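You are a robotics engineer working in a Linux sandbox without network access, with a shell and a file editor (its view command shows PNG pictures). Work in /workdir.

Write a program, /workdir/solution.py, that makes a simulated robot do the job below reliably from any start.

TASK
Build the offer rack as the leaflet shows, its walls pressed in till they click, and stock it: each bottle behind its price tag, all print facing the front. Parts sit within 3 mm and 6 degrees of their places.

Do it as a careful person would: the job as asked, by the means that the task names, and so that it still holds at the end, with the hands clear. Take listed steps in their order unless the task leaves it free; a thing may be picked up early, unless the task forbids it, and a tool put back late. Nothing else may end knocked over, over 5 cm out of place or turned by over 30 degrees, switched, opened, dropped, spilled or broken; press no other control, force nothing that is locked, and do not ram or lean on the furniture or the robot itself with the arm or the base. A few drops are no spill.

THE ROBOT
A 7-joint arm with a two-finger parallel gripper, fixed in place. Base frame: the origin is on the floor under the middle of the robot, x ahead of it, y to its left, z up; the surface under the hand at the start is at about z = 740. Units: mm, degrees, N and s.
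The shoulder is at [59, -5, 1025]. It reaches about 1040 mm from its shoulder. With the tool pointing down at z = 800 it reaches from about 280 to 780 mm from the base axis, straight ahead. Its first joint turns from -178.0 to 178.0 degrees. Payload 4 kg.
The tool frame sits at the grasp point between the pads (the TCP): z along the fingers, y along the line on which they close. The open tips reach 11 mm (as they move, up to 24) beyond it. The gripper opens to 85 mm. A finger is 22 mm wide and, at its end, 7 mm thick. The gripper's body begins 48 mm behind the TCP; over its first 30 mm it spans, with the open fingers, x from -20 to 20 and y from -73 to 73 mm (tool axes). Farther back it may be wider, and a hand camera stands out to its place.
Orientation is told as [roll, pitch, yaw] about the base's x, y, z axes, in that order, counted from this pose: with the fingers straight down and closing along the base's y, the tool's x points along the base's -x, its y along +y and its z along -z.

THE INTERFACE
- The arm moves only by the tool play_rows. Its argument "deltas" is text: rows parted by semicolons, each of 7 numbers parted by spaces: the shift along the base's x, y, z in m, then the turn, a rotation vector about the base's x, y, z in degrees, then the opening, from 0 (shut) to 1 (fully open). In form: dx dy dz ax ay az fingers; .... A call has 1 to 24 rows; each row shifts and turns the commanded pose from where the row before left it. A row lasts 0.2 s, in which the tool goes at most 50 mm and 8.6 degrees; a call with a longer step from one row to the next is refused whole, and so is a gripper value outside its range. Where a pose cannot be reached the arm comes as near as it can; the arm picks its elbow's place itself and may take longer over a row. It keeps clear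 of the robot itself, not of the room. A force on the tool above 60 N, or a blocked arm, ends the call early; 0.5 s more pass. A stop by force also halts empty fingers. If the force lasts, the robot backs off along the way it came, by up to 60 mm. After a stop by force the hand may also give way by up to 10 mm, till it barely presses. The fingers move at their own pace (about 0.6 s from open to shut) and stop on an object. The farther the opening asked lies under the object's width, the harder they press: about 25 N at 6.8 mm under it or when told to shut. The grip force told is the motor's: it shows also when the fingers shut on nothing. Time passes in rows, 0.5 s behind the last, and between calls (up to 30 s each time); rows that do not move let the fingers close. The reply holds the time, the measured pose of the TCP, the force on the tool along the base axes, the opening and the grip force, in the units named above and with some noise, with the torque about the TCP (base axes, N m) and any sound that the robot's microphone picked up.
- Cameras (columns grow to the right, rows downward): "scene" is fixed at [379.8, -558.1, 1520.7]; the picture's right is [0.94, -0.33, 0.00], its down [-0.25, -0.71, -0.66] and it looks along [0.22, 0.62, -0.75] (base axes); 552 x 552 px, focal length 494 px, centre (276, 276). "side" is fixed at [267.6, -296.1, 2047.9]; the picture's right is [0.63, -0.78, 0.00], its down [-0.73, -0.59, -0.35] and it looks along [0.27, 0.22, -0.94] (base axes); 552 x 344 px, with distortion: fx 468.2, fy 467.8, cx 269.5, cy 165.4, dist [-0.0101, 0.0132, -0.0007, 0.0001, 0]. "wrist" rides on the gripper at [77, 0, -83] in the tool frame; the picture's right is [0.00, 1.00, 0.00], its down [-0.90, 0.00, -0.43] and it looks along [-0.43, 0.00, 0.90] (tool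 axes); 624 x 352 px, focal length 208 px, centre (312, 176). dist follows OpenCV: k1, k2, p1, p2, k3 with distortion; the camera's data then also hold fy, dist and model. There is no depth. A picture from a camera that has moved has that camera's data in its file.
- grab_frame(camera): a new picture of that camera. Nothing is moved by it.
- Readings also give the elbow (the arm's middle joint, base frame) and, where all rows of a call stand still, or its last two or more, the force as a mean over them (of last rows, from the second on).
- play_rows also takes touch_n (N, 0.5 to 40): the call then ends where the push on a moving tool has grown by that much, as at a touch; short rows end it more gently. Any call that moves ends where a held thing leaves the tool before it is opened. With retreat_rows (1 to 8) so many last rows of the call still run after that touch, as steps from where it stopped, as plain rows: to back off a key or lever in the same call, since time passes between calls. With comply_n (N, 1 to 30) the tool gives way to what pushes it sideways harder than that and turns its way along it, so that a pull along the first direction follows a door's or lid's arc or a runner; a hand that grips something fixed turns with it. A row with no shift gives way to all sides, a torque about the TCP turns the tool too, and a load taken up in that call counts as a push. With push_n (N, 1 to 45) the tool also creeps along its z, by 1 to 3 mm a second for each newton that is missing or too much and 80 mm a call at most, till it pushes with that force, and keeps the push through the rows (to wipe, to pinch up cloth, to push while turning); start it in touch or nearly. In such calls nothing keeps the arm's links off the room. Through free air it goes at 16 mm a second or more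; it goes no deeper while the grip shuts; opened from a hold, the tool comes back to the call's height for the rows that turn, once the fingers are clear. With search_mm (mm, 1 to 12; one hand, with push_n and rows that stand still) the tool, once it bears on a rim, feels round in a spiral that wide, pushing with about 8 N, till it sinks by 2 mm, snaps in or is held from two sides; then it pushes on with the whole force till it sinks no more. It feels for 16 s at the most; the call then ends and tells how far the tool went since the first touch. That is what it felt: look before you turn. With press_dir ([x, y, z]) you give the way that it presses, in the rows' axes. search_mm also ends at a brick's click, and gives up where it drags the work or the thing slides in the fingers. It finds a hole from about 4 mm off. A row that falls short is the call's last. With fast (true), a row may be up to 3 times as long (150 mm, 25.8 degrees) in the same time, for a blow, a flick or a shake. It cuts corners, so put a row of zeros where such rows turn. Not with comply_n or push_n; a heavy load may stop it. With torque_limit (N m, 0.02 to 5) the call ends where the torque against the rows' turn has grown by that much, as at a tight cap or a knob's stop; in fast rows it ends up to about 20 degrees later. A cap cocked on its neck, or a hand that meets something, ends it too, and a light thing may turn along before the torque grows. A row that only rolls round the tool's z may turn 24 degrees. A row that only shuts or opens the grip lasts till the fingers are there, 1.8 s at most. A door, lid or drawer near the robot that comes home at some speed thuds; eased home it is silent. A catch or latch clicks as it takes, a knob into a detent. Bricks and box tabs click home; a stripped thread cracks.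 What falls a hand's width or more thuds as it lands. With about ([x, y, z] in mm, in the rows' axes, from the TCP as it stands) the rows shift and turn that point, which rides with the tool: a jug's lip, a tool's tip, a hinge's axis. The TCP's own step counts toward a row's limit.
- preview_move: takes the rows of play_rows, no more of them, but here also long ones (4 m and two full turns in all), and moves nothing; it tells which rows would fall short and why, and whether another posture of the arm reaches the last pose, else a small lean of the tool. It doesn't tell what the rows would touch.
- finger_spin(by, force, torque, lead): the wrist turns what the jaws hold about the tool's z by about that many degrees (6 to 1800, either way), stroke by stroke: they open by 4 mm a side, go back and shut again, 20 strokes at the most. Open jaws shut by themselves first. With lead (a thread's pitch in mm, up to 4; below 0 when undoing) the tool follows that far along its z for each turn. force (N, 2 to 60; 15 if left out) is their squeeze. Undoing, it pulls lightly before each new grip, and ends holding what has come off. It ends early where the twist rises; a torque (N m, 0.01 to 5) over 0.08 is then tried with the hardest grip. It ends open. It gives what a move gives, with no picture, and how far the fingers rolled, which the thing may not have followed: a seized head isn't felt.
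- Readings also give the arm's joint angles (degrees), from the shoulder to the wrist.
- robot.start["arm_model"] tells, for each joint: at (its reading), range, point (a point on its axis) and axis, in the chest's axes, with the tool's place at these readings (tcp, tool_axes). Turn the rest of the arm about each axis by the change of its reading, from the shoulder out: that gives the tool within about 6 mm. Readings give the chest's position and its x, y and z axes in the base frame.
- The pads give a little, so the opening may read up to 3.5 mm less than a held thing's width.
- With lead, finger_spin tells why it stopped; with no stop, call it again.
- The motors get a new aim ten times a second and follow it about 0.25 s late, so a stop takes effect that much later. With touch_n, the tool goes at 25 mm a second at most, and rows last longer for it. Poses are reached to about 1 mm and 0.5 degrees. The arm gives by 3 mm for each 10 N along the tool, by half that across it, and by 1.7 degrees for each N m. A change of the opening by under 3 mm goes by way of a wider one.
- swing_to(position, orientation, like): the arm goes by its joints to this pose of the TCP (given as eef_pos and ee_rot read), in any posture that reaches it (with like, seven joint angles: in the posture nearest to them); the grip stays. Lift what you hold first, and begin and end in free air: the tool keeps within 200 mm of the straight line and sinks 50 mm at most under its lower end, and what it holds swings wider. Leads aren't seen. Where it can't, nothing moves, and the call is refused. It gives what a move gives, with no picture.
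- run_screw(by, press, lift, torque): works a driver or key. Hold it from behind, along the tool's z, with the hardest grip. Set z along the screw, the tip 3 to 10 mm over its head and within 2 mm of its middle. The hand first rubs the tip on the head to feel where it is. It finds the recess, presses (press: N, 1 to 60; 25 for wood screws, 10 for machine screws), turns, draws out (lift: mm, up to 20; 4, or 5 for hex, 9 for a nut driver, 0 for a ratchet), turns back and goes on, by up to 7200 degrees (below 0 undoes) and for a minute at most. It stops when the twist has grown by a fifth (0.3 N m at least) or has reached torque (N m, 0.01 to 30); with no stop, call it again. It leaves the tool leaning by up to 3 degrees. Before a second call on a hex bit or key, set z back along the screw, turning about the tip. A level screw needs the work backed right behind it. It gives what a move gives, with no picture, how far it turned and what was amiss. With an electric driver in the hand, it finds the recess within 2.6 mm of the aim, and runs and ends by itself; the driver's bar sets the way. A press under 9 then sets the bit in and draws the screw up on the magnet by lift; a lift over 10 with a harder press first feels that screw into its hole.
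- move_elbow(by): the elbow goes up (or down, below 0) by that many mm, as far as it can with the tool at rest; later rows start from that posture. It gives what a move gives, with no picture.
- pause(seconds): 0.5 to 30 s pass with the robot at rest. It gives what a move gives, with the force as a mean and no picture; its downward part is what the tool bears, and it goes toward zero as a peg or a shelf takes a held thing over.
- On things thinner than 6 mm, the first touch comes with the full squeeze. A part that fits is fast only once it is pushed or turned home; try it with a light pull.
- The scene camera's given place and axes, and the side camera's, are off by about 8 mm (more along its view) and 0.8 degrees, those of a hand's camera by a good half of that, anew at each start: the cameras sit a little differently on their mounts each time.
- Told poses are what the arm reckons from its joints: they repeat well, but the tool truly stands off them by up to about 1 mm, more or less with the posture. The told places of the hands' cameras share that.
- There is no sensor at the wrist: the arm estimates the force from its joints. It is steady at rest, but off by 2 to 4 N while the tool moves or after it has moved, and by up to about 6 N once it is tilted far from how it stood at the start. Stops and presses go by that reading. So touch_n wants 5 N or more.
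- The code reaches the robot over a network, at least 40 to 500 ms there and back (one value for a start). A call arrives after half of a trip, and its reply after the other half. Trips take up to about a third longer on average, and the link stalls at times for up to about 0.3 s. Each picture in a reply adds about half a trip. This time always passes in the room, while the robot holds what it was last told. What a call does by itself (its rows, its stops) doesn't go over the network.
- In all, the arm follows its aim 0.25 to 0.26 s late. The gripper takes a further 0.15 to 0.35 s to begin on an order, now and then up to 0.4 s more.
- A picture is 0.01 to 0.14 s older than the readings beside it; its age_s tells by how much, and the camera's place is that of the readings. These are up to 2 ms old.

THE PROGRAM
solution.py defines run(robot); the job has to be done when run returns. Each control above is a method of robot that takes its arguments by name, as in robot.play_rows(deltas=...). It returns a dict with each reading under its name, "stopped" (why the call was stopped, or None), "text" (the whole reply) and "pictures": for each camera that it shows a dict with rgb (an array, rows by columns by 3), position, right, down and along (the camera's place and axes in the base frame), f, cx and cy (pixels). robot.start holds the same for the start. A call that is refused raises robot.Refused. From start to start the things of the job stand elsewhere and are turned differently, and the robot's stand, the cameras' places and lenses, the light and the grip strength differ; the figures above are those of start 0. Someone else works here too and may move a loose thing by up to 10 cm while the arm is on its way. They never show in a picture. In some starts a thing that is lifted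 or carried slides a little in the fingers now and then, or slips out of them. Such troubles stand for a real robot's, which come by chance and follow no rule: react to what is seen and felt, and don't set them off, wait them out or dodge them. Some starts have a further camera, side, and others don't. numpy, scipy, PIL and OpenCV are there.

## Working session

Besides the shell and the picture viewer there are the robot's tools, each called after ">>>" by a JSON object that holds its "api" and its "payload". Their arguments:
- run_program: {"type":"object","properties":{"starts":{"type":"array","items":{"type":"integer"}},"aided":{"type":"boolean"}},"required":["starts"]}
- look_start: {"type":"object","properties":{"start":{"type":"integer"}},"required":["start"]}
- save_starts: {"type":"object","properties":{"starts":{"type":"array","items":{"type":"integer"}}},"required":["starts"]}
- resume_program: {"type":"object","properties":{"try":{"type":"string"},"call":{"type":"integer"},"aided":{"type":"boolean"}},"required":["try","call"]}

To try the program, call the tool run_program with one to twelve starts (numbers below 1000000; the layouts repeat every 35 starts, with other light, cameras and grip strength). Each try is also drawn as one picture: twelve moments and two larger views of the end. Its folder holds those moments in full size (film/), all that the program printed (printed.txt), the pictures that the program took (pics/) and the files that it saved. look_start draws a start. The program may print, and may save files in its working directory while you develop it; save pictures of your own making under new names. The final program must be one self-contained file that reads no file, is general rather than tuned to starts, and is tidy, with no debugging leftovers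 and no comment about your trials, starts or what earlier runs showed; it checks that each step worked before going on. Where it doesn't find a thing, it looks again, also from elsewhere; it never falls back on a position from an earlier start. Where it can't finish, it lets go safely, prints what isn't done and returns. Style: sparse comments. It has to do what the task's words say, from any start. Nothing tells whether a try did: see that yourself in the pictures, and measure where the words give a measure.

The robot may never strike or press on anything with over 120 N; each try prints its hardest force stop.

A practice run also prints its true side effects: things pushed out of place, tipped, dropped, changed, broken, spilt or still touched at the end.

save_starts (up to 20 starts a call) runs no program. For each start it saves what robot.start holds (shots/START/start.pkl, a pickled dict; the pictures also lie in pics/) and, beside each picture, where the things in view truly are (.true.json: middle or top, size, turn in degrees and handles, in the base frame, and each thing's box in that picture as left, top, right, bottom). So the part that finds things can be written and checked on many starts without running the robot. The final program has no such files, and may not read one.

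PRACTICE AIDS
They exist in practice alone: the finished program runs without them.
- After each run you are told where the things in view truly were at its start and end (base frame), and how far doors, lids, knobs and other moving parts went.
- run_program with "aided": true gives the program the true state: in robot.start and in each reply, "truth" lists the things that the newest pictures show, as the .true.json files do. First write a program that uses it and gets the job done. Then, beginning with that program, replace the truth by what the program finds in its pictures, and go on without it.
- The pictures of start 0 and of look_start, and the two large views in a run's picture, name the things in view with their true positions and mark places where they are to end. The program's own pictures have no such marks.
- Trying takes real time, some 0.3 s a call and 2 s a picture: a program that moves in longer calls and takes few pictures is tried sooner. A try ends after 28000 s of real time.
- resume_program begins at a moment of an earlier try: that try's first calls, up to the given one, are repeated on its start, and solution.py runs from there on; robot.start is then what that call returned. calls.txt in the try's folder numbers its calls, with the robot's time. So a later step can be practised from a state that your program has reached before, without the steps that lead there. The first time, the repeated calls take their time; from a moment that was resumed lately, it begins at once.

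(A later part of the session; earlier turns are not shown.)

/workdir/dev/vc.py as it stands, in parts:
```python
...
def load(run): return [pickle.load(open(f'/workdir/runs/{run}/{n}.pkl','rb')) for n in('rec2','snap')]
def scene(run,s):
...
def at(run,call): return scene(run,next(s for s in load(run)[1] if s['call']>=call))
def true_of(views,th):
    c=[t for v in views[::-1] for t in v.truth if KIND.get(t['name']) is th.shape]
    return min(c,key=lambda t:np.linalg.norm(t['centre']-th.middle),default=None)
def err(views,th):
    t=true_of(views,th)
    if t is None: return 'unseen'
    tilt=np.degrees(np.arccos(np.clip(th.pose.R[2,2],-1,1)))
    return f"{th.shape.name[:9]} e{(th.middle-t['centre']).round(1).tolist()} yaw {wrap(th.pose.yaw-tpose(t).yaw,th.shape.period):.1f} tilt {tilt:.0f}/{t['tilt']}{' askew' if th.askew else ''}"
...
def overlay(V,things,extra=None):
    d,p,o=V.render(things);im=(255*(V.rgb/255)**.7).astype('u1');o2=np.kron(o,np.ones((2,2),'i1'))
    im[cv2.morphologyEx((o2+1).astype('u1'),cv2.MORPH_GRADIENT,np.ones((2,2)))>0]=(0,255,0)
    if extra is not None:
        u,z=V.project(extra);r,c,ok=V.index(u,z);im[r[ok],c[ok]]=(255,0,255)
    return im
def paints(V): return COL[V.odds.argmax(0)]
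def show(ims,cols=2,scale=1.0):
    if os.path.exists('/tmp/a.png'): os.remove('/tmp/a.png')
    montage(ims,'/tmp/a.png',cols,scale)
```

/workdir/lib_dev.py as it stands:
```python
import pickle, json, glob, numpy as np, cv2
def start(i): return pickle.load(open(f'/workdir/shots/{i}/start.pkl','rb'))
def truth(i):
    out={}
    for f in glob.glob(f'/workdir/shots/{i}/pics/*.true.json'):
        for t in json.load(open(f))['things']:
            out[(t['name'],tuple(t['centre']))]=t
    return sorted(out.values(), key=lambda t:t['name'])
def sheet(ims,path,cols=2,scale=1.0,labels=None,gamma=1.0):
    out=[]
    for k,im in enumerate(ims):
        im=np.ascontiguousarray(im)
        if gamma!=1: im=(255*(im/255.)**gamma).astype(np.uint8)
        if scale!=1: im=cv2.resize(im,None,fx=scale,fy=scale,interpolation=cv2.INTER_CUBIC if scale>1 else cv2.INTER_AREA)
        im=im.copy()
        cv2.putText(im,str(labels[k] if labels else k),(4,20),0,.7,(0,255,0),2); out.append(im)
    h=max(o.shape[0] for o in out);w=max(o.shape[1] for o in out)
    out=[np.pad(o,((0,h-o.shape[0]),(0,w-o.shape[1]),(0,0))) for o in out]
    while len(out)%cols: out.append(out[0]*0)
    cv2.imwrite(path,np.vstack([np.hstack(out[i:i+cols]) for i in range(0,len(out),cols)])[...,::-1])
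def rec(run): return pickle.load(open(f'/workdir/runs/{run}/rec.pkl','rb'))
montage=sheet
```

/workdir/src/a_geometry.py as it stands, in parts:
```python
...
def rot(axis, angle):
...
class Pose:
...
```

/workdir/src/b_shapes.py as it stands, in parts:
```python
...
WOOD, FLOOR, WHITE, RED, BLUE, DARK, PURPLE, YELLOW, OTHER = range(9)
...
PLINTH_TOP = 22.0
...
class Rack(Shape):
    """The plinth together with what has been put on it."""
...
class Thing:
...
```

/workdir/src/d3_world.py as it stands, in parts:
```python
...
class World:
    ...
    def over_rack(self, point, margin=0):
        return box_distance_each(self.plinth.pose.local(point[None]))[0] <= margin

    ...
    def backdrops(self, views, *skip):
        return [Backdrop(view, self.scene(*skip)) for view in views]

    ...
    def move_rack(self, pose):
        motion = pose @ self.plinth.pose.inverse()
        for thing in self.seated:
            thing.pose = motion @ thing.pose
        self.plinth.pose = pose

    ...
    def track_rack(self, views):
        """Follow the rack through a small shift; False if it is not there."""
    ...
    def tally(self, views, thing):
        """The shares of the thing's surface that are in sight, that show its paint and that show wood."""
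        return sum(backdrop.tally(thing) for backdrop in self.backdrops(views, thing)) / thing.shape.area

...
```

```bash
cd /workdir && for r in 022_start239 022_start215 022_start233; do echo == $r; grep -n -B6 "MISHAP in confirm the plinth" runs/$r/log.txt | cut -c1-170 | grep -v "^--" | grep "#\|PIC"; done; cat dev/vc.py; python3 dev/i1.py 022
```

```text
== 022_start239
104-# took front fence lean 8 cost 0.0 gap 22 foot False tipped False
109-70 PIC
110:# MISHAP in confirm the plinth is not where it was
168-# took front fence lean 0 cost 0.0 gap 22 foot False tipped False
173-113 PIC
174:# MISHAP in confirm the plinth is not where it was
== 022_start215
105-# took front fence lean 8 cost 0.0 gap 22 foot False tipped False
110-71 PIC
111:# MISHAP in confirm the plinth is not where it was
166-# took front fence lean 0 cost 0.0 gap 22 foot False tipped False
171-112 PIC
172:# MISHAP in confirm the plinth is not where it was
== 022_start233
104-# took front fence lean 0 cost 0.0 gap 22 foot False tipped False
108-69 PIC
109:# MISHAP in confirm the plinth is not where it was
162-# took front fence lean 0 cost 0.0 gap 22 foot False tipped False
166-106 PIC
167:# MISHAP in confirm the plinth is not where it was
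"""Loads the present sources and the snapshots of a dev run."""
import sys,os,time,functools; sys.path.insert(0,'/workdir')
from lib_dev import *
for n in('a_geometry','b_shapes','c_kin','d1_view','d2_fit','d3_world','e_plan','f_arm','g_job'):
    f=f'/workdir/src/{n}.py';exec(compile(open(f).read(),f,'exec'))
np.set_printoptions(suppress=True,linewidth=170,precision=2)
KIND={'rack plinth':PLINTH,'red header board':HEADER,'blue front fence':FENCE,'grey divider':DIVIDER,'brown price tag':IRON_TAG,'purple price tag':LUTEIN_TAG,'small iron bottle':IRON,'small lutein bottle':LUTEIN,'leaflet':LEAFLET}
NAMED={s.name:s for s in KIND.values()}
def tpose(t):
    p=flat(*t['centre'][:2],t['yaw']+(90 if 'div' in t['name'] else 0),t['centre'][2]-t['size'][2]/2)
    return p@flat(0,-96.5,0,0) if t['name']=='leaflet' else p
@functools.lru_cache(2)
def load(run): return [pickle.load(open(f'/workdir/runs/{run}/{n}.pkl','rb')) for n in('rec2','snap')]
def scene(run,s):
    REC=load(run)[0];P=lambda p:p and Pose(*p);w=World()
    w.things=[Thing(NAMED[n],P(p),P(pl),a) for n,p,pl,a in s['things']]
    w.plinth=next((t for t in w.things if t.shape is PLINTH),None)
    if s['table'] is not None: w.table=Thing(Table(s['table']),HERE)
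    w.top,w.mount,w.tint,w.clutter,w.room=s['top'],P(s['mount']),s['tint'],s['clutter'],s['room']
    views=[]
    for k,tool,gap in s['views']:
        r=REC[k][1];pic=r['pictures']['wrist'];v=w.view(dict(pic,rgb=cv2.imdecode(pic['rgb'],1)),P(tool),gap);v.truth=r.get('truth',[]);views.append(v)
    pick=lambda k:None if k is None else w.things[k]
    return w,views,pick(s['thing']),pick(s['held'])
def at(run,call): return scene(run,next(s for s in load(run)[1] if s['call']>=call))
def true_of(views,th):
    c=[t for v in views[::-1] for t in v.truth if KIND.get(t['name']) is th.shape]
    return min(c,key=lambda t:np.linalg.norm(t['centre']-th.middle),default=None)
def err(views,th):
    t=true_of(views,th)
    if t is None: return 'unseen'
    tilt=np.degrees(np.arccos(np.clip(th.pose.R[2,2],-1,1)))
    return f"{th.shape.name[:9]} e{(th.middle-t['centre']).round(1).tolist()} yaw {wrap(th.pose.yaw-tpose(t).yaw,th.shape.period):.1f} tilt {tilt:.0f}/{t['tilt']}{' askew' if th.askew else ''}"
COL=np.array([(200,160,110),(70,35,10),(255,255,255),(230,20,20),(80,200,255),(70,70,80),(150,50,230),(255,230,0),(0,200,0),(0,0,0)],'u1')
def overlay(V,things,extra=None):
    d,p,o=V.render(things);im=(255*(V.rgb/255)**.7).astype('u1');o2=np.kron(o,np.ones((2,2),'i1'))
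    im[cv2.morphologyEx((o2+1).astype('u1'),cv2.MORPH_GRADIENT,np.ones((2,2)))>0]=(0,255,0)
    if extra is not None:
        u,z=V.project(extra);r,c,ok=V.index(u,z);im[r[ok],c[ok]]=(255,0,255)
    return im
def paints(V): return COL[V.odds.argmax(0)]
def show(ims,cols=2,scale=1.0):
    if os.path.exists('/tmp/a.png'): os.remove('/tmp/a.png')
    montage(ims,'/tmp/a.png',cols,scale)
022_start218 header board 16 a932 d932 d932 d932 d931 d d932 d d931 d d930 d d930 d d934 d930 d d929 d930 d928 d929 d d929 d928 S926 p p p p r the header board did not go into its place
022_start226 divider 8 a812 S810 p r the divider did not go into its place
022_start239 divider 8 a835 d835 d835 d834 d835 d834 d d835 d834 d835 d d a812 S812 p r the divider did not go into its place
('board', 'a d !', True) 1
('board', 'a d S p p p p r', False) 1
('board', 'a!', True) 7
('divider', 'a S p r', False) 1
('divider', 'a S!~', True) 9
('divider', 'a d a S p r', False) 1
('divider', 'a d a S!~', True) 1
('divider', 'a p! p', True) 2
('divider', 'a!', True) 12
('fence', 'a S!~', True) 3
('fence', 'a!', True) 5
('tag', 'a', True) 8
('tag', 'a S~', True) 8
```

```bash
cd /workdir && cat src/d1_view.py src/d2_fit.py
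```

```text
# ---------------------------------------------------------------- pictures

# Each paint's shades: share, then mean and spread of log red/green, blue/green and brightness against wood.
PALETTE = (
    (WOOD, 1.0, (0.00, 0.00, 0.00), (0.03, 0.035, 0.12)),
    (WOOD, 0.1, (0.01, -0.01, -0.35), (0.035, 0.045, 0.22)),
    (FLOOR, 1.0, (0.29, -0.37, -1.20), (0.07, 0.13, 0.28)),
    (WHITE, 0.7, (-0.19, 0.25, 0.42), (0.035, 0.045, 0.22)),
    (WHITE, 0.1, (-0.19, 0.24, -0.13), (0.04, 0.05, 0.31)),
    (WHITE, 0.2, (-0.13, 0.17, -0.03), (0.04, 0.04, 0.23)),
    (RED, 0.5, (0.33, 0.13, -0.36), (0.17, 0.07, 0.24)),
    (RED, 0.3, (0.33, -0.04, -0.92), (0.10, 0.11, 0.24)),
    (RED, 0.3, (0.85, 0.06, -0.85), (0.22, 0.13, 0.32)),
    (RED, 0.2, (0.06, 0.235, -1.00), (0.07, 0.035, 0.28)),
    (BLUE, 0.8, (-0.39, 0.33, -0.01), (0.05, 0.05, 0.28)),
    (BLUE, 0.2, (-0.30, 0.26, -0.18), (0.05, 0.05, 0.28)),
    (DARK, 0.8, (-0.19, 0.28, -0.74), (0.04, 0.05, 0.25)),
    (DARK, 0.3, (-0.10, 0.16, -0.90), (0.04, 0.06, 0.32)),
    (DARK, 0.2, (-0.16, 0.22, -1.60), (0.07, 0.08, 0.35)),
    (PURPLE, 0.5, (0.12, 0.60, -0.79), (0.06, 0.16, 0.24)),
    (PURPLE, 0.3, (-0.02, 0.52, -0.24), (0.06, 0.14, 0.30)),
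    (PURPLE, 0.3, (0.10, 0.91, -0.16), (0.06, 0.12, 0.16)),
    (PURPLE, 0.1, (-0.14, 0.54, -0.90), (0.05, 0.08, 0.25)),
    (YELLOW, 0.3, (-0.08, -0.47, -0.24), (0.05, 0.23, 0.24)),
    (YELLOW, 0.8, (0.00, -0.95, -0.70), (0.06, 0.33, 0.24)),
)
# Further shades for level faces that are seen from straight above, and how narrow their glare is.
GLARING = (((WOOD, 2.0, (-0.05, 0.08, 0.06), (0.04, 0.05, 0.15)), 1.0),
           ((DARK, 2.0, (-0.13, 0.17, -0.12), (0.04, 0.05, 0.17)), 0.3))


def log_colour(rgb):
    red, green, blue = np.log(cv2.GaussianBlur(rgb.astype(np.float32), (0, 0), 0.7) + 10).transpose(2, 0, 1)
    return np.dstack([red - green, blue - green, (red + green + blue) / 3])


def wood_colour(colour, usable, tint):
    """The colour that the table's wood has, or would have, at each pixel."""
    small = colour[::8, ::8]
    lit = usable * np.clip((small[..., 2] - 3.7) / 0.5, 0, 1)
    around = wood = usual = np.r_[tint, 4.8]
    for _ in range(4):
        weight = lit * np.exp(-(((small - around)[..., :2] / (0.04, 0.05)) ** 2).sum(2) / 2)
        wood = (np.tensordot(weight, small, 2) + 20 * usual) / (weight.sum() + 20)
        near = cv2.GaussianBlur(np.dstack([small * weight[..., None], weight]), (0, 0), 4)
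        around = (near[..., :3] + 0.03 * wood) / (near[..., 3:] + 0.03)
    return cv2.resize(around.astype(np.float32), colour.shape[1::-1])


def paint_odds(colour, glare):
    """How likely each pixel is to show each paint."""
    odds = np.zeros((OTHER + 1, *glare.shape), np.float32)
    odds[OTHER] = 0.3
    channels = np.ascontiguousarray(colour.transpose(2, 0, 1))
    for (paint, share, mean, spread), narrow in (*product(PALETTE, [0]), *GLARING):
        off = sum(((channel - m) / s) ** 2 for channel, m, s in zip(channels, mean, spread))
        density = np.exp(-np.minimum(off, 60) / 2) * np.float32(share / np.prod(spread))
        odds[paint] += density * glare ** narrow if narrow else density
    return odds / odds.sum(0)


class View:
    """One picture of the wrist camera."""

    def __init__(self, picture, tool, gap, tint, mount):
        self.rgb, self.tool, self.gap = np.asarray(picture["rgb"])[..., :3], tool, gap
        u, _, vt = np.linalg.svd(np.array([picture["right"], picture["down"], picture["along"]]).T)
        self.told = Pose(np.array(picture["position"], float), u @ vt)
        self.focal, self.centre = picture["f"], np.array([picture["cx"], picture["cy"]]) - 0.5
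        self.size = np.array(self.rgb.shape[1::-1])
        grid = np.mgrid[0.5:self.size[1]:2, 0.5:self.size[0]:2][::-1].transpose(1, 2, 0)
        self.rays = np.dstack([(grid - self.centre) / self.focal, np.ones(grid.shape[:2])])
        self.remount(mount)
        colour, rays = log_colour(self.rgb), unit(self.rays @ self.told.R.T)
        glare = np.exp(-(rays[..., :2] ** 2).sum(2) / 0.04)
        usable = (self.open[::2, ::2] * (rays[..., 2] < -0.2) * (1 - glare) ** 2)[::4, ::4]
        if tint is None:
            ground = (self.told.p + rays * (TABLE - self.told.p[2]) / np.minimum(rays[..., 2:], -0.1))[::4, ::4]
            middle = np.hypot(*(ground[..., :2] - (520, 120)).transpose(2, 0, 1)) < 230
            tint = np.median(colour[::8, ::8][middle & (usable > 0.5)], 0)[:2]
        self.tint = tint
        self.odds = paint_odds(colour - wood_colour(colour, usable, tint), cv2.resize(glare, self.size))
        self.channels = self.rgb.astype(np.float32)

    def remount(self, mount):
        """Take this as the camera's true pose against its told one (None: not yet known)."""
        self.camera = self.told @ (mount or HERE)
        self.layers = {}
        slack = 1.0 if mount else 4.0
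        hand = np.zeros(self.rgb.shape[:2], np.uint8)
        for (low, high), side in product(hand_boxes(self.gap)[:4], (1, -1)):
            corners = np.array(list(product(*zip(low - slack, high + slack)))) * (1, side, 1)
            pixels, _ = self.project(self.tool.apply(corners))
            cv2.fillConvexPoly(hand, cv2.convexHull(pixels.round().astype(np.int32)), 1)
        self.open = np.pad(hand[1:-1, 1:-1] == 0, 1)

    def project(self, points, camera=None):
        seen = (camera or self.camera).local(points)
        return seen[..., :2] / np.maximum(seen[..., 2:], 5) * self.focal + self.centre, seen[..., 2]

    def index(self, pixels, depth):
        """Row and column of each pixel, and whether it is in the picture and clear of the hand."""
        column, row = (np.clip(pixels[..., k] + 0.5, 0, self.size[k] - 1).astype(int) for k in (0, 1))
        return row, column, self.open[row, column] & (depth > 20)

    def sample(self, image, pixels):
        where = pixels.reshape(len(pixels), -1, 2).astype(np.float32)
        values = cv2.remap(image, where, None, cv2.INTER_LINEAR, borderMode=cv2.BORDER_REPLICATE)
        return values.reshape(pixels.shape[:-1] + image.shape[2:])

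    def layer(self, shape, pose):
        """The window that a thing covers, with its depth and paint there, at half size."""
        if (shape, pose) not in self.layers:
            pixels, ahead = self.project(pose.apply(shape.corners))
            low, high = (np.clip(corner / 2, 0, self.size // 2).astype(int) for corner in (pixels.min(0), pixels.max(0) + 2))
            window = slice(low[1], high[1] * (ahead.max() > 0)), slice(low[0], high[0])
            eye = pose.inverse() @ self.camera
            rays = self.rays[window].reshape(-1, 3) @ eye.R.T
            depth = np.min([solid.hit(eye.p, rays) for solid in shape.solids], 0)
            paint = shape.paint(eye.p + np.minimum(depth, 1e4)[:, None] * rays)
            size = self.rays[window].shape[:2]
            self.layers[shape, pose] = window, depth.reshape(size), paint.reshape(size)
        return self.layers[shape, pose]

    def render(self, things):
        """Depth, paint and index of the nearest thing at each pixel, at half size."""
        depth = np.full(self.rays.shape[:2], np.inf, np.float32)
        paint, owner = np.full((2, *depth.shape), -1, np.int8)
        for k, thing in enumerate(things):
            window, own_depth, own_paint = self.layer(thing.shape, thing.pose)
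            nearer = own_depth < depth[window]
            depth[window][nearer], paint[window][nearer], owner[window][nearer] = own_depth[nearer], own_paint[nearer], k
        return depth, paint, owner


# ---------------------------------------------------------------- fitting shapes to pictures

SHIFT_AND_TURN = np.array([1, 1, 1, 1.5, 1.5, 1.5])
RANDOM = np.random.default_rng(0)


class Backdrop:
    """A view together with what the known things already account for in it."""

    def __init__(self, view, known):
        self.view = view
        self.depth, self.paint, _ = view.render(known)

    @cached_property
    def sight(self):
        """How deep the view is clear at each pixel."""
        return (cv2.resize(self.depth, self.view.size, interpolation=cv2.INTER_NEAREST) * np.where(self.view.open, 1, -1)).ravel() + 3

    @cached_property
    def known(self):
        """For each paint, the pixels at and around known things of that paint."""
        wide = [cv2.dilate(np.uint8(self.paint == paint), np.ones((3, 3))) for paint in range(OTHER + 1)]
        return np.repeat(np.repeat(np.array(wide, bool), 2, 1), 2, 2)

    @cached_property
    def gain(self):
        """What each pixel says for a new thing of each paint."""
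        return np.minimum(self.view.odds - 0.35 * self.telling, np.float32(1) - self.known * np.float32(0.95)).ravel()

    @cached_property
    def telling(self):
        """For each paint, how far each pixel can speak against it: shade between things and glare on grey do not."""
        odds, behind = self.view.odds, np.repeat(np.repeat(self.paint, 2, 0), 2, 1)
        telling = np.repeat(1 - odds[DARK:DARK + 1] * (behind > WOOD), len(odds), 0)
        telling[WHITE], telling[DARK] = 1 - odds[DARK], 1 - odds[WHITE] * (behind == WOOD)
        return telling

    def weigh(self, patches, p, R):
        """For each pose and patch: the area in sight, as large as it looks, and the pixel's number."""
        view, (points, areas, _) = self.view, patches
        lens = np.r_[np.c_[view.focal * np.eye(2), view.centre + 0.5], [UP]] @ view.camera.R.T
        to_picture = np.concatenate([lens @ R, ((p - view.camera.p) @ lens.T)[..., None]], 2).astype(np.float32)
        column, row, depth = to_picture.transpose(1, 0, 2) @ np.c_[points, np.ones(len(points))].T.astype(np.float32)
        eye = np.einsum("pi,pij->pj", view.camera.p - p, R)
        distance = np.linalg.norm(eye - points.mean(0), axis=1)[:, None]
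        eye = np.c_[eye, -np.ones(len(p))] / distance * (distance.mean() / distance) ** 2
        facing = eye.astype(np.float32) @ np.c_[areas, dot(areas, points)].T.astype(np.float32)
        depth = np.maximum(depth, 0.1)
        column, row = (np.clip(a / depth, 0, size - 1).astype(np.int32) for a, size in zip((column, row), view.size.tolist()))
        pixel = row * int(view.size[0]) + column
        return np.maximum(facing, 0) * (self.sight.take(pixel) > depth), pixel

    def score(self, patches, p, R):
        """The area that shows the right paint, less that which shows another."""
        area, pixel = self.weigh(patches, p, R)
        return np.einsum("ps,ps->p", area, self.gain.take(pixel + (patches[2] * len(self.sight)).astype(np.int32)))

    def tally(self, thing):
        """The thing's area in sight against another paint, and how much of that shows its own, and bare wood."""
        patches, view = thing.shape.patches, self.view
        area, pixel = (a[0] for a in self.weigh(patches, thing.pose.p[None], thing.pose.R[None]))
        row, column = np.divmod(pixel, view.size[0])
        own = patches[2], row, column
        return np.array([self.telling[own], view.odds[own], view.odds[WOOD, row, column]]) @ (area * ~self.known[own])


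def search(patches, backdrops, poses, freedom, spreads, middle, axes=np.eye(3)):
    """Improve on the best of the poses by ever smaller random steps about their point `middle`."""
    p, R = poses.p.reshape(-1, 3), poses.R.reshape(-1, 3, 3)
    for k, spread in enumerate((*spreads, 0)):
        share = 70 if len(p) > 400 else 200 if spread else len(patches[0])
        few = [part[:share] for part in patches]
        scores = sum(backdrop.score(few, p, R) for backdrop in backdrops) * len(patches[0]) / len(few[0])
        order = np.argsort(-scores)
        if not spread:
            return scores[order[0]], Pose(p[order[0]], R[order[0]])
        kept = order[:max(3, 16 >> k)]
        pick = np.resize(kept, 200 if freedom.all() else 110)
        steps = RANDOM.normal(size=(len(pick), 6)) * spread * freedom * SHIFT_AND_TURN @ np.kron(np.eye(2), axes.T)
        steps[:len(kept)] = 0
        turned = Rotation.from_rotvec(steps[:, 3:], degrees=True).as_matrix() @ R[pick]
        p, R = p[pick] + steps[:, :3] + (R[pick] - turned) @ middle, turned


class Outline:
    """The edges of a thing that a view can show, with their pixels and outward normals."""

    def __init__(self, backdrop, thing):
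        view, shape, pose = backdrop.view, thing.shape, thing.pose
        points, along, a, b = shape.edges
        eye = pose.inverse() @ view.camera
        to_eye = unit(eye.p - points)
        face_a, face_b = dot(a, to_eye), dot(b, to_eye)
        rim = face_a * face_b < 0
        crease = (np.minimum(face_a, face_b) > 0.12) & (abs(dot(a, b) - 0.85) > 0.149) & shape.creases_show
        pixels, depth = view.project(pose.apply(points))
        tangent = view.project(pose.apply(points + along))[0] - pixels
        normal = unit(tangent)[:, ::-1] * (1, -1)
        outward = view.project(pose.apply(points + unit(a + b)))[0] - pixels
        normal *= np.where(dot(normal, outward) < 0, -1, 1)[:, None]
        keep = (rim | crease) & (abs(dot(along, to_eye)) < 0.96)
        for offset in (-3, 3):
            row, column, clear = view.index(pixels + offset * normal, depth)
            keep &= clear & (backdrop.depth[row // 2, column // 2] > depth - 5)
        paint = shape.paint(points - 0.3 * np.where((face_a > face_b)[:, None], b, a))
        keep &= ~rim | (backdrop.paint[row // 2, column // 2] != paint)
        k = np.flatnonzero(keep)
        rays = np.c_[(pixels[k] + 1.5 * normal[k] * rim[k, None] - view.centre) / view.focal, np.ones(len(k))] @ eye.R.T
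        own = np.min([solid.hit(eye.p, rays) for solid in shape.solids], 0)
        k = k[np.where(rim[k], np.isinf(own), own > depth[k] - 2)]
        self.view, self.points, self.rim, self.paint = view, pose.apply(points[k]), rim[k], paint[k]
        self.pixels, self.depth, self.normal = pixels[k], depth[k], normal[k]
        self.backdrop, self.behind = backdrop, backdrop.paint[row[k] // 2, column[k] // 2]
        self.length = np.minimum(np.linalg.norm(tangent[k], axis=1) * shape.edge_step / 3, 1)

    def leak(self):
        """Just outside the outline: how far each pixel is from what should lie behind the thing."""
        row, column, _ = self.view.index(self.pixels + 3 * self.normal, self.depth)
        odds, k = self.view.odds[:, row, column], np.arange(len(row))
        expected = self.backdrop.known[:, row, column]
        expected[WOOD] = True
        expected[DARK] |= (self.behind > WOOD) & (self.paint != DARK)
        return np.where(self.behind < 0, odds[self.paint, k], 1 - (odds * expected).sum(0))[self.rim]

    def own_paint(self, offsets):
        where = self.pixels[:, None] + offsets[:, None] * self.normal[:, None]
        row, column, _ = self.view.index(where, self.depth[:, None])
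        return self.view.odds[self.paint[:, None], row, column]

    def match(self, reach):
        """How far outward each edge lies in the picture, and how sure that is."""
        offsets = np.arange(-reach - 2, reach + 2.1, 0.5)
        line = self.pixels[:, None] + offsets[:, None] * self.normal[:, None]
        aside = self.normal[:, None, ::-1] * (1, -1)
        profile = sum(self.view.sample(self.view.channels, line + k * aside) for k in (-1, 0, 1)) / 3
        slope = np.linalg.norm(gaussian_filter1d(profile, 1.3, axis=1, order=1), axis=2)
        strength = slope / (slope + 0.05 * profile.mean((1, 2))[:, None] + 1)
        drop = np.clip(self.own_paint(offsets - 1.5) - self.own_paint(offsets + 2), 0, 1)
        strength *= np.where(self.rim[:, None], 0.15 + 0.85 * drop, 0.8 * (reach < 3.5))
        peak = (slope > np.roll(slope, 1, 1)) & (slope >= np.roll(slope, -1, 1)) & (abs(offsets) <= reach)
        strength *= peak
        k, best = np.arange(len(slope)), np.argmax(strength * np.exp(-(offsets / reach) ** 2 * 0.7), 1).clip(1, len(offsets) - 2)
        before, at, after = (slope[k, best + i] for i in (-1, 0, 1))
        return offsets[best] + np.clip(0.25 * (before - after) / (before - 2 * at + after - 1e-6), -0.3, 0.3), strength[k, best] ** 2 * self.length

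    def leverage(self, pivot):
        """Pixels outward for each mm of shift and each degree of turn about the pivot."""
        view = self.view
        inward = -dot(self.normal, self.pixels - view.centre)
        shift = np.c_[self.normal * view.focal, inward] / self.depth[:, None] @ view.camera.R.T
        return np.c_[shift, np.radians(np.cross(self.points - pivot, shift))]


def solve(jacobian, offsets, weights, spread, scale, so_far=0):
    """A robust least-squares step; the whole way from the start is weighed by its spread."""
    jacobian, drawn = jacobian * spread, so_far / np.where(spread > 0, spread, 1)
    step = np.zeros(len(spread))
    for width in (2 * scale, scale, scale):
        trust = weights / (1 + ((offsets - jacobian @ step) / width) ** 2) / max(scale, 0.7) ** 2
        normal = jacobian.T @ (jacobian * trust[:, None]) + np.eye(len(spread))
        step = np.linalg.solve(normal, jacobian.T @ (trust * offsets) - drawn)
    return step * spread


def about(pivot, step):
    """The motion of a step that turns about the pivot."""
    return Pose(pivot, np.eye(3)).stepped(step) @ Pose(-pivot, np.eye(3))


def refine(views, group, others, spread, reaches=(4, 2.5, 2), axes=np.eye(3), pivot=None):
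    """Move the things of a group as one till their edges meet those in the views."""
    pivot = group[0].middle if pivot is None else pivot
    frame, so_far = np.kron(np.eye(2), axes), np.zeros(6)
    for reach in reaches:
        outlines = [Outline(Backdrop(view, [other for other in (*others, *group) if other is not thing]), thing)
                    for view, thing in product(views, group)]
        outlines = [outline for outline in outlines if len(outline.points)]
        if not outlines:
            break
        offsets, weights = np.hstack([outline.match(reach) for outline in outlines])
        jacobian = np.vstack([outline.leverage(pivot) for outline in outlines]) @ frame
        step = solve(jacobian, offsets, weights, spread, reach / 4, so_far)
        so_far += step
        for thing in group:
            thing.pose = about(pivot, frame @ step) @ thing.pose
    return so_far


def quality(backdrops, thing):
    """Near 1 where the thing's paint fills its outline and ends there, in more than one view."""
    area, right, _ = sum(backdrop.tally(thing) for backdrop in backdrops)
    leak = np.concatenate([Outline(backdrop, thing).leak() for backdrop in backdrops])
    return right / (area + 0.03 * thing.shape.area) - 0.8 * (leak.sum() + 2) / (len(leak) + 4)


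def closeness(backdrops, thing):
    """How closely the thing's outline runs along edges in the views: about a half if it is right."""
    outlines = [Outline(backdrop, thing) for backdrop in backdrops]
    met = 0
    for outline in outlines:
        if len(outline.points):
            offsets, weights = outline.match(2)
            met += np.sqrt(weights * outline.length) @ np.exp(-(offsets / 1.3) ** 2)
    return met / (sum(outline.length.sum() for outline in outlines) + 2)


def pocket_contrast(backdrops, plinth):
    """How closely the plinth's darker patches agree with its pockets."""
    top = sheet((-71, -81, PLINTH_TOP), (142, 0, 0), (0, 162, 0), 2.5)
    pocket = np.any([(abs(top[:, :2] - (x, y)) < (w / 2, d / 2)).all(1) for x, y, w, d in PLINTH.pockets], 0)
    total = 0
    for backdrop in backdrops:
        view = backdrop.view
        pixels, depth = view.project(plinth.pose.apply(top))
        row, column, clear = view.index(pixels, depth)
        clear &= view.odds[[WHITE, DARK]][:, row, column].sum(0) > 0.5
        if min(clear[pocket].mean(), clear[~pocket].mean()) > 0.3:
            total -= clear.mean() * np.corrcoef(view.channels[row, column, 1][clear], pocket[clear])[0, 1]
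    return total


def read_label(backdrops, bottle, favour):
    """By what angle the bottle's label is turned from its pose, and how well it fits then. Small turns get the favour."""
    angles, heights = np.arange(-179, 180, 2.0), np.arange(17.5, 54, 1.5)[:, None]
    outward = rot(2, angles - 90)[:, :, 0]
    points = bottle.pose.apply(Bottle.radius * outward + heights[..., None] * UP)
    model = sum(light * np.clip((b - a) / 4 + 0.5 - abs(angles - (a + b) / 2) / 2, 0, 1) * (low <= heights) * (heights <= high)
                for a, b, low, high, light in bottle.shape.blocks)
    model = gaussian_filter1d(model, 1.2, axis=1, mode="wrap")
    turned = np.array([np.roll(model, k, 1).ravel() for k in range(-90, 90)])
    agree, model_spread, seen_spread = np.zeros(180), np.full(180, 0.5), 0.05
    for backdrop in backdrops:
        view = backdrop.view
        pixels, depth = view.project(points)
        row, column, clear = view.index(pixels, depth)
        nearest = cv2.erode(backdrop.depth, np.ones((3, 3)))[row // 2, column // 2]
        facing = dot(outward @ bottle.pose.R.T, unit(view.camera.p - points))
        weight = (clear * (nearest > depth - 3) * np.maximum(facing - 0.15, 0) * np.minimum(200 / depth, 1.3) ** 2).ravel()
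        if weight.sum() > 10:
            red, green, blue = view.sample(view.channels, pixels).reshape(-1, 3).T + 5
            pale = np.minimum(green / np.maximum(red, blue), 1)
            pale -= pale @ weight / weight.sum()
            agree += turned @ (weight * pale)
            model_spread += turned ** 2 @ weight - (turned @ weight) ** 2 / weight.sum()
            seen_spread += pale ** 2 @ weight
    fit = agree / np.sqrt(model_spread * seen_spread)
    k = (fit + favour * (abs(np.arange(-180, 180, 2)) < 22)).argmax()
    before, at, after = fit.take([k - 1, k, k + 1], mode="wrap")
    return 2 * (k - 90) + np.clip((before - after) / (before - 2 * at + after - 1e-9), -1, 1), at
```

```bash
cd /workdir && cat > /tmp/t1.py <<'E'
exec(open('/workdir/dev/vc.py').read())
ims=[]
for run,call in (('022_start239',71),('022_start215',72),('022_start233',70)):
    w,views,th,held=at(run,call)
    print(run,th.shape.name,held and held.shape.name)
    ok=w.track_rack(views)
    rack=[w.plinth]+[t for t in w.seated if t.shape.clicks]
    whole=Thing(Rack(rack[1:]),w.plinth.pose)
    seen,right,wood=sum(b.tally(whole) for b in w.backdrops(views,*rack))
    print(ok,seen/whole.shape.area,right/seen,wood/seen,err(views,w.plinth))
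    ims+=[overlay(views[-1],w.things),paints(views[-1])]
show(ims)
E
python3 /tmp/t1.py
```

```text
022_start239 plinth front fence
False 0.21601709885784998 0.66834074 0.24985123 plinth e[1.0, 0.4, 0.0] yaw 0.0 tilt 0/0
022_start215 plinth front fence
False 0.217992624068954 0.55446696 0.42924118 plinth e[-1.3, -0.9, 0.0] yaw 0.1 tilt 0/0
022_start233 plinth front fence
False 0.22620627032707025 0.65630597 0.27131975 plinth e[-0.7, -0.9, 0.0] yaw -0.5 tilt 0/0
```

View /tmp/a.png

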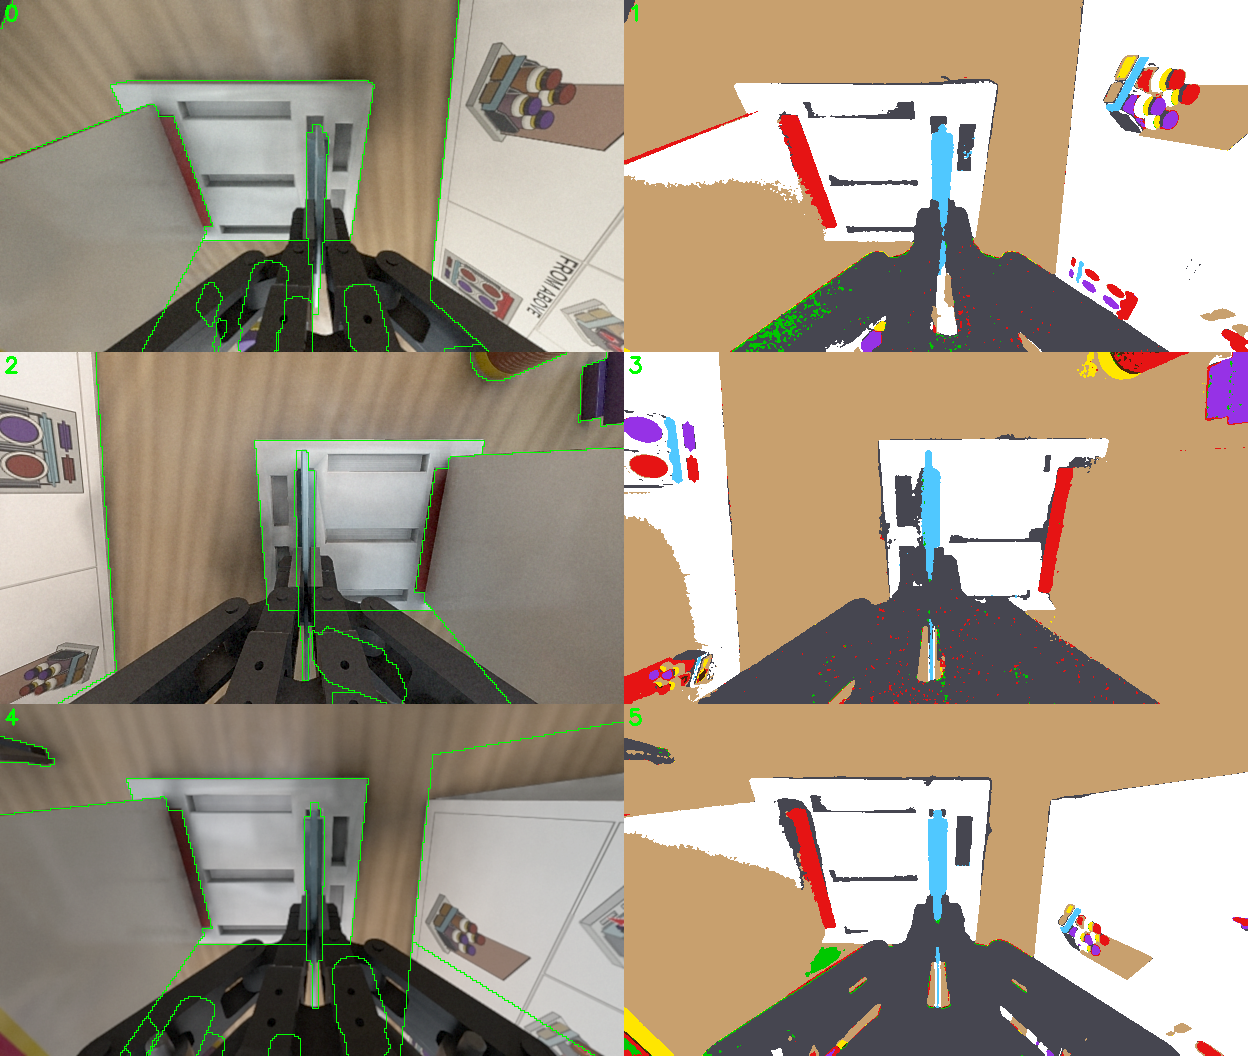

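```bash
cd /workdir && cat > dev/t2.py <<'E'
exec(open('/workdir/dev/vc.py').read())
import copy
class Rack2(Rack):
    def paint(self, points):
        paint=super().paint(points)
        return np.where((paint==WHITE)&(points[:,2]>PLINTH_TOP+1),OTHER,paint)
rng=np.random.default_rng(1)
def marg(w,views):
    w.track_rack(views)
    rack=[w.plinth]+[t for t in w.seated if t.shape.clicks]
    out=[]
    for R in (Rack,Rack2):
        whole=Thing(R(rack[1:]),w.plinth.pose)
        seen,right,wood=sum(b.tally(whole) for b in w.backdrops(views,*rack))
        out.append((right-2*wood-0.53*seen+0.025*whole.shape.area)/whole.shape.area)
    return out
res=[]
for run in sys.argv[1:]:
    for s in load(run)[1]:
        if s['kind']!='confirm' or s['thing'] is None: continue
        w,views,th,held=scene(run,s)
        if not w.over_rack(th.middle) or not w.seated: continue
        t=true_of(views,w.plinth)
        if t is None or np.linalg.norm(t['centre']-w.plinth.middle)>6: continue
        p0=w.plinth.pose
        a=marg(w,views)
        d=rot(2,rng.uniform(0,360))@(rng.uniform(50,100),0,0)
        w.move_rack(Pose(p0.p+d,rot(2,rng.normal()*6)@p0.R))
        b=marg(w,views)
        res.append((run,s['call'],len(w.seated),*a,*b))
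        if min(a)<0 or max(b)>0: print(run,s['call'],len(w.seated),len(views),np.round(a,3),np.round(b,3),flush=True)
A=np.array([r[3:] for r in res]);print(len(A),'false alarms',(A[:,:2]<0).sum(0),'missed',(A[:,2:]>0).sum(0))
E
(OMP_NUM_THREADS=1 python3 dev/t2.py $(ls runs | grep "^022") > /tmp/o1.txt 2>&1 &
OMP_NUM_THREADS=1 python3 dev/t2.py $(ls runs | grep "^021") > /tmp/o2.txt 2>&1; wait); cat /tmp/o1.txt /tmp/o2.txt
```

```text
022_start215 72 1 1 [-0.16  0.03] [-0.39 -0.32]
022_start215 113 1 1 [-0.16  0.03] [-0.31 -0.32]
022_start215 156 1 1 [-0.15  0.04] [-0.29 -0.19]
022_start215 270 5 1 [-0.07  0.03] [-0.    0.01]
022_start215 283 5 2 [-0.01  0.05] [-0.41 -0.35]
022_start215 307 6 1 [-0.05  0.04] [-0.11 -0.12]
022_start215 318 6 2 [-0.02  0.03] [-0.24 -0.24]
022_start215 356 7 2 [-0.12  0.06] [-0.48 -0.25]
022_start215 377 8 1 [0.05 0.05] [0.02 0.03]
022_start215 388 8 2 [-0.03  0.05] [-0.36 -0.31]
022_start215 391 8 3 [-0.03  0.07] [-0.82 -0.82]
022_start215 406 8 2 [-0.03  0.04] [-0.13 -0.12]
022_start215 437 9 2 [-0.07  0.03] [-0.44 -0.35]
022_start215 442 9 3 [-0.12  0.04] [-0.24 -0.19]
022_start215 458 9 2 [-0.08  0.03] [-0.18 -0.13]
022_start215 492 10 3 [-0.01  0.05] [-0.24 -0.22]
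022_start215 507 10 2 [-0.06  0.03] [-0.45 -0.44]
022_start215 521 11 2 [-0.07  0.03] [-0.18 -0.14]
022_start215 525 11 2 [-0.03  0.02] [-0.18 -0.13]
022_start215 531 11 2 [-0.01  0.05] [-0.07 -0.07]
022_start215 535 11 2 [-0.05  0.03] [-0.17 -0.14]
022_start218 160 1 1 [0.1  0.06] [0.05 0.04]
022_start218 188 2 1 [0.07 0.06] [0.02 0.01]
022_start222 70 1 1 [0.1  0.09] [0.05 0.05]
022_start222 201 5 2 [0.09 0.09] [0.03 0.03]
022_start226 103 1 1 [0.11 0.1 ] [0.01 0.  ]
022_start226 130 2 1 [0.08 0.08] [ 0. -0.]
022_start230 122 3 1 [0.07 0.08] [0.04 0.04]
022_start230 308 9 1 [0.05 0.05] [-0.01  0.02]
022_start233 70 1 1 [-0.07  0.06] [-0.28 -0.29]
022_start233 107 1 1 [-0.08  0.06] [-0.33 -0.21]
022_start233 149 1 1 [-0.09  0.06] [-0.13 -0.06]
022_start233 514 11 2 [-0.01  0.05] [-0.2  -0.15]
022_start236 69 1 1 [0.09 0.09] [0.04 0.04]
022_start236 217 5 1 [0.05 0.04] [0.02 0.02]
022_start236 250 6 1 [0.08 0.07] [ 0.01 -0.  ]
022_start239 71 1 1 [-0.05  0.06] [-0.17 -0.07]
022_start239 114 1 1 [-0.03  0.09] [-0.22 -0.13]
022_start239 369 5 2 [0.08 0.08] [0.03 0.03]
022_start239 391 6 1 [-0.    0.05] [-0.14 -0.07]
022_start239 439 7 2 [-0.05  0.08] [-0.57 -0.48]
022_start239 592 11 2 [-0.01  0.04] [0.01 0.02]
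210 false alarms [29  0] missed [13 13]
021_start176 82 1 1 [0.12 0.1 ] [0.01 0.01]
021_start176 253 6 2 [0.09 0.08] [0.02 0.01]
021_start176 282 7 2 [0.13 0.11] [ 0.03 -0.  ]
021_start176 384 11 2 [0.05 0.06] [0.01 0.  ]
021_start179 68 1 1 [0.11 0.09] [0.1  0.07]
021_start179 152 4 1 [0.06 0.07] [0.02 0.02]
021_start179 184 5 1 [0.07 0.06] [0.05 0.03]
021_start179 300 8 1 [0.05 0.05] [0.01 0.01]
021_start179 403 11 2 [0.05 0.06] [0.01 0.01]
021_start179 408 11 2 [0.04 0.04] [0.02 0.01]
021_start183 193 5 1 [0.08 0.07] [0.02 0.02]
021_start183 277 7 2 [0.13 0.11] [0.03 0.01]
021_start183 354 10 1 [0.05 0.05] [0. 0.]
021_start183 369 11 2 [0.04 0.05] [0.02 0.02]
021_start185 137 1 1 [0.09 0.08] [ 0. -0.]
021_start185 391 9 1 [0.04 0.05] [0.   0.01]
021_start186 182 5 1 [0.05 0.04] [0.04 0.02]
021_start186 324 9 1 [0.04 0.05] [-0.    0.01]
021_start187 220 6 1 [0.07 0.06] [0.02 0.  ]
021_start187 233 6 2 [0.11 0.1 ] [0.01 0.  ]
021_start187 289 8 1 [0.07 0.06] [0.03 0.02]
021_start187 334 9 2 [0.07 0.07] [-0.04  0.  ]
021_start189 358 5 1 [0.09 0.07] [0.03 0.02]
021_start189 369 5 2 [0.08 0.08] [0.01 0.01]
021_start189 646 11 2 [0.06 0.06] [ 0. -0.]
021_start190 69 1 1 [0.1  0.08] [0.02 0.01]
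021_start190 99 2 1 [0.11 0.1 ] [0.02 0.02]
021_start196 69 1 1 [0.12 0.1 ] [0.01 0.  ]
021_start196 188 3 1 [0.07 0.07] [0.02 0.02]
021_start196 217 4 1 [0.07 0.07] [0.03 0.03]
021_start196 275 5 1 [0.06 0.05] [0.03 0.03]
021_start196 309 6 1 [0.09 0.08] [-0.02  0.01]
021_start196 411 9 1 [0.05 0.05] [-0.01  0.01]
021_start196 423 9 2 [0.08 0.06] [ 0.01 -0.01]
021_start197 99 2 1 [0.07 0.07] [0.03 0.03]
021_start197 126 3 1 [0.07 0.07] [0.03 0.02]
021_start204 155 1 1 [0.07 0.07] [0.06 0.04]
021_start204 236 2 1 [0.07 0.08] [0.01 0.  ]
021_start204 418 2 1 [0.07 0.07] [0.03 0.03]
021_start204 509 5 1 [0.06 0.05] [0.04 0.03]
021_start204 545 6 1 [-0.01  0.05] [-0.1 -0.1]
021_start204 588 6 1 [0.05 0.04] [0.02 0.02]
021_start204 775 11 2 [-0.    0.03] [-0.03 -0.03]
021_start204 797 11 2 [-0.02  0.02] [-0.1  -0.12]
021_start204 801 11 2 [-0.04  0.02] [-0.26 -0.17]
021_start204 805 11 2 [-0.03  0.04] [-0.19 -0.17]
021_start204 809 11 2 [-0.04  0.04] [-0.15 -0.17]
021_start204 813 11 2 [-0.01  0.04] [-0.21 -0.2 ]
296 false alarms [7 0] missed [37 37]
```

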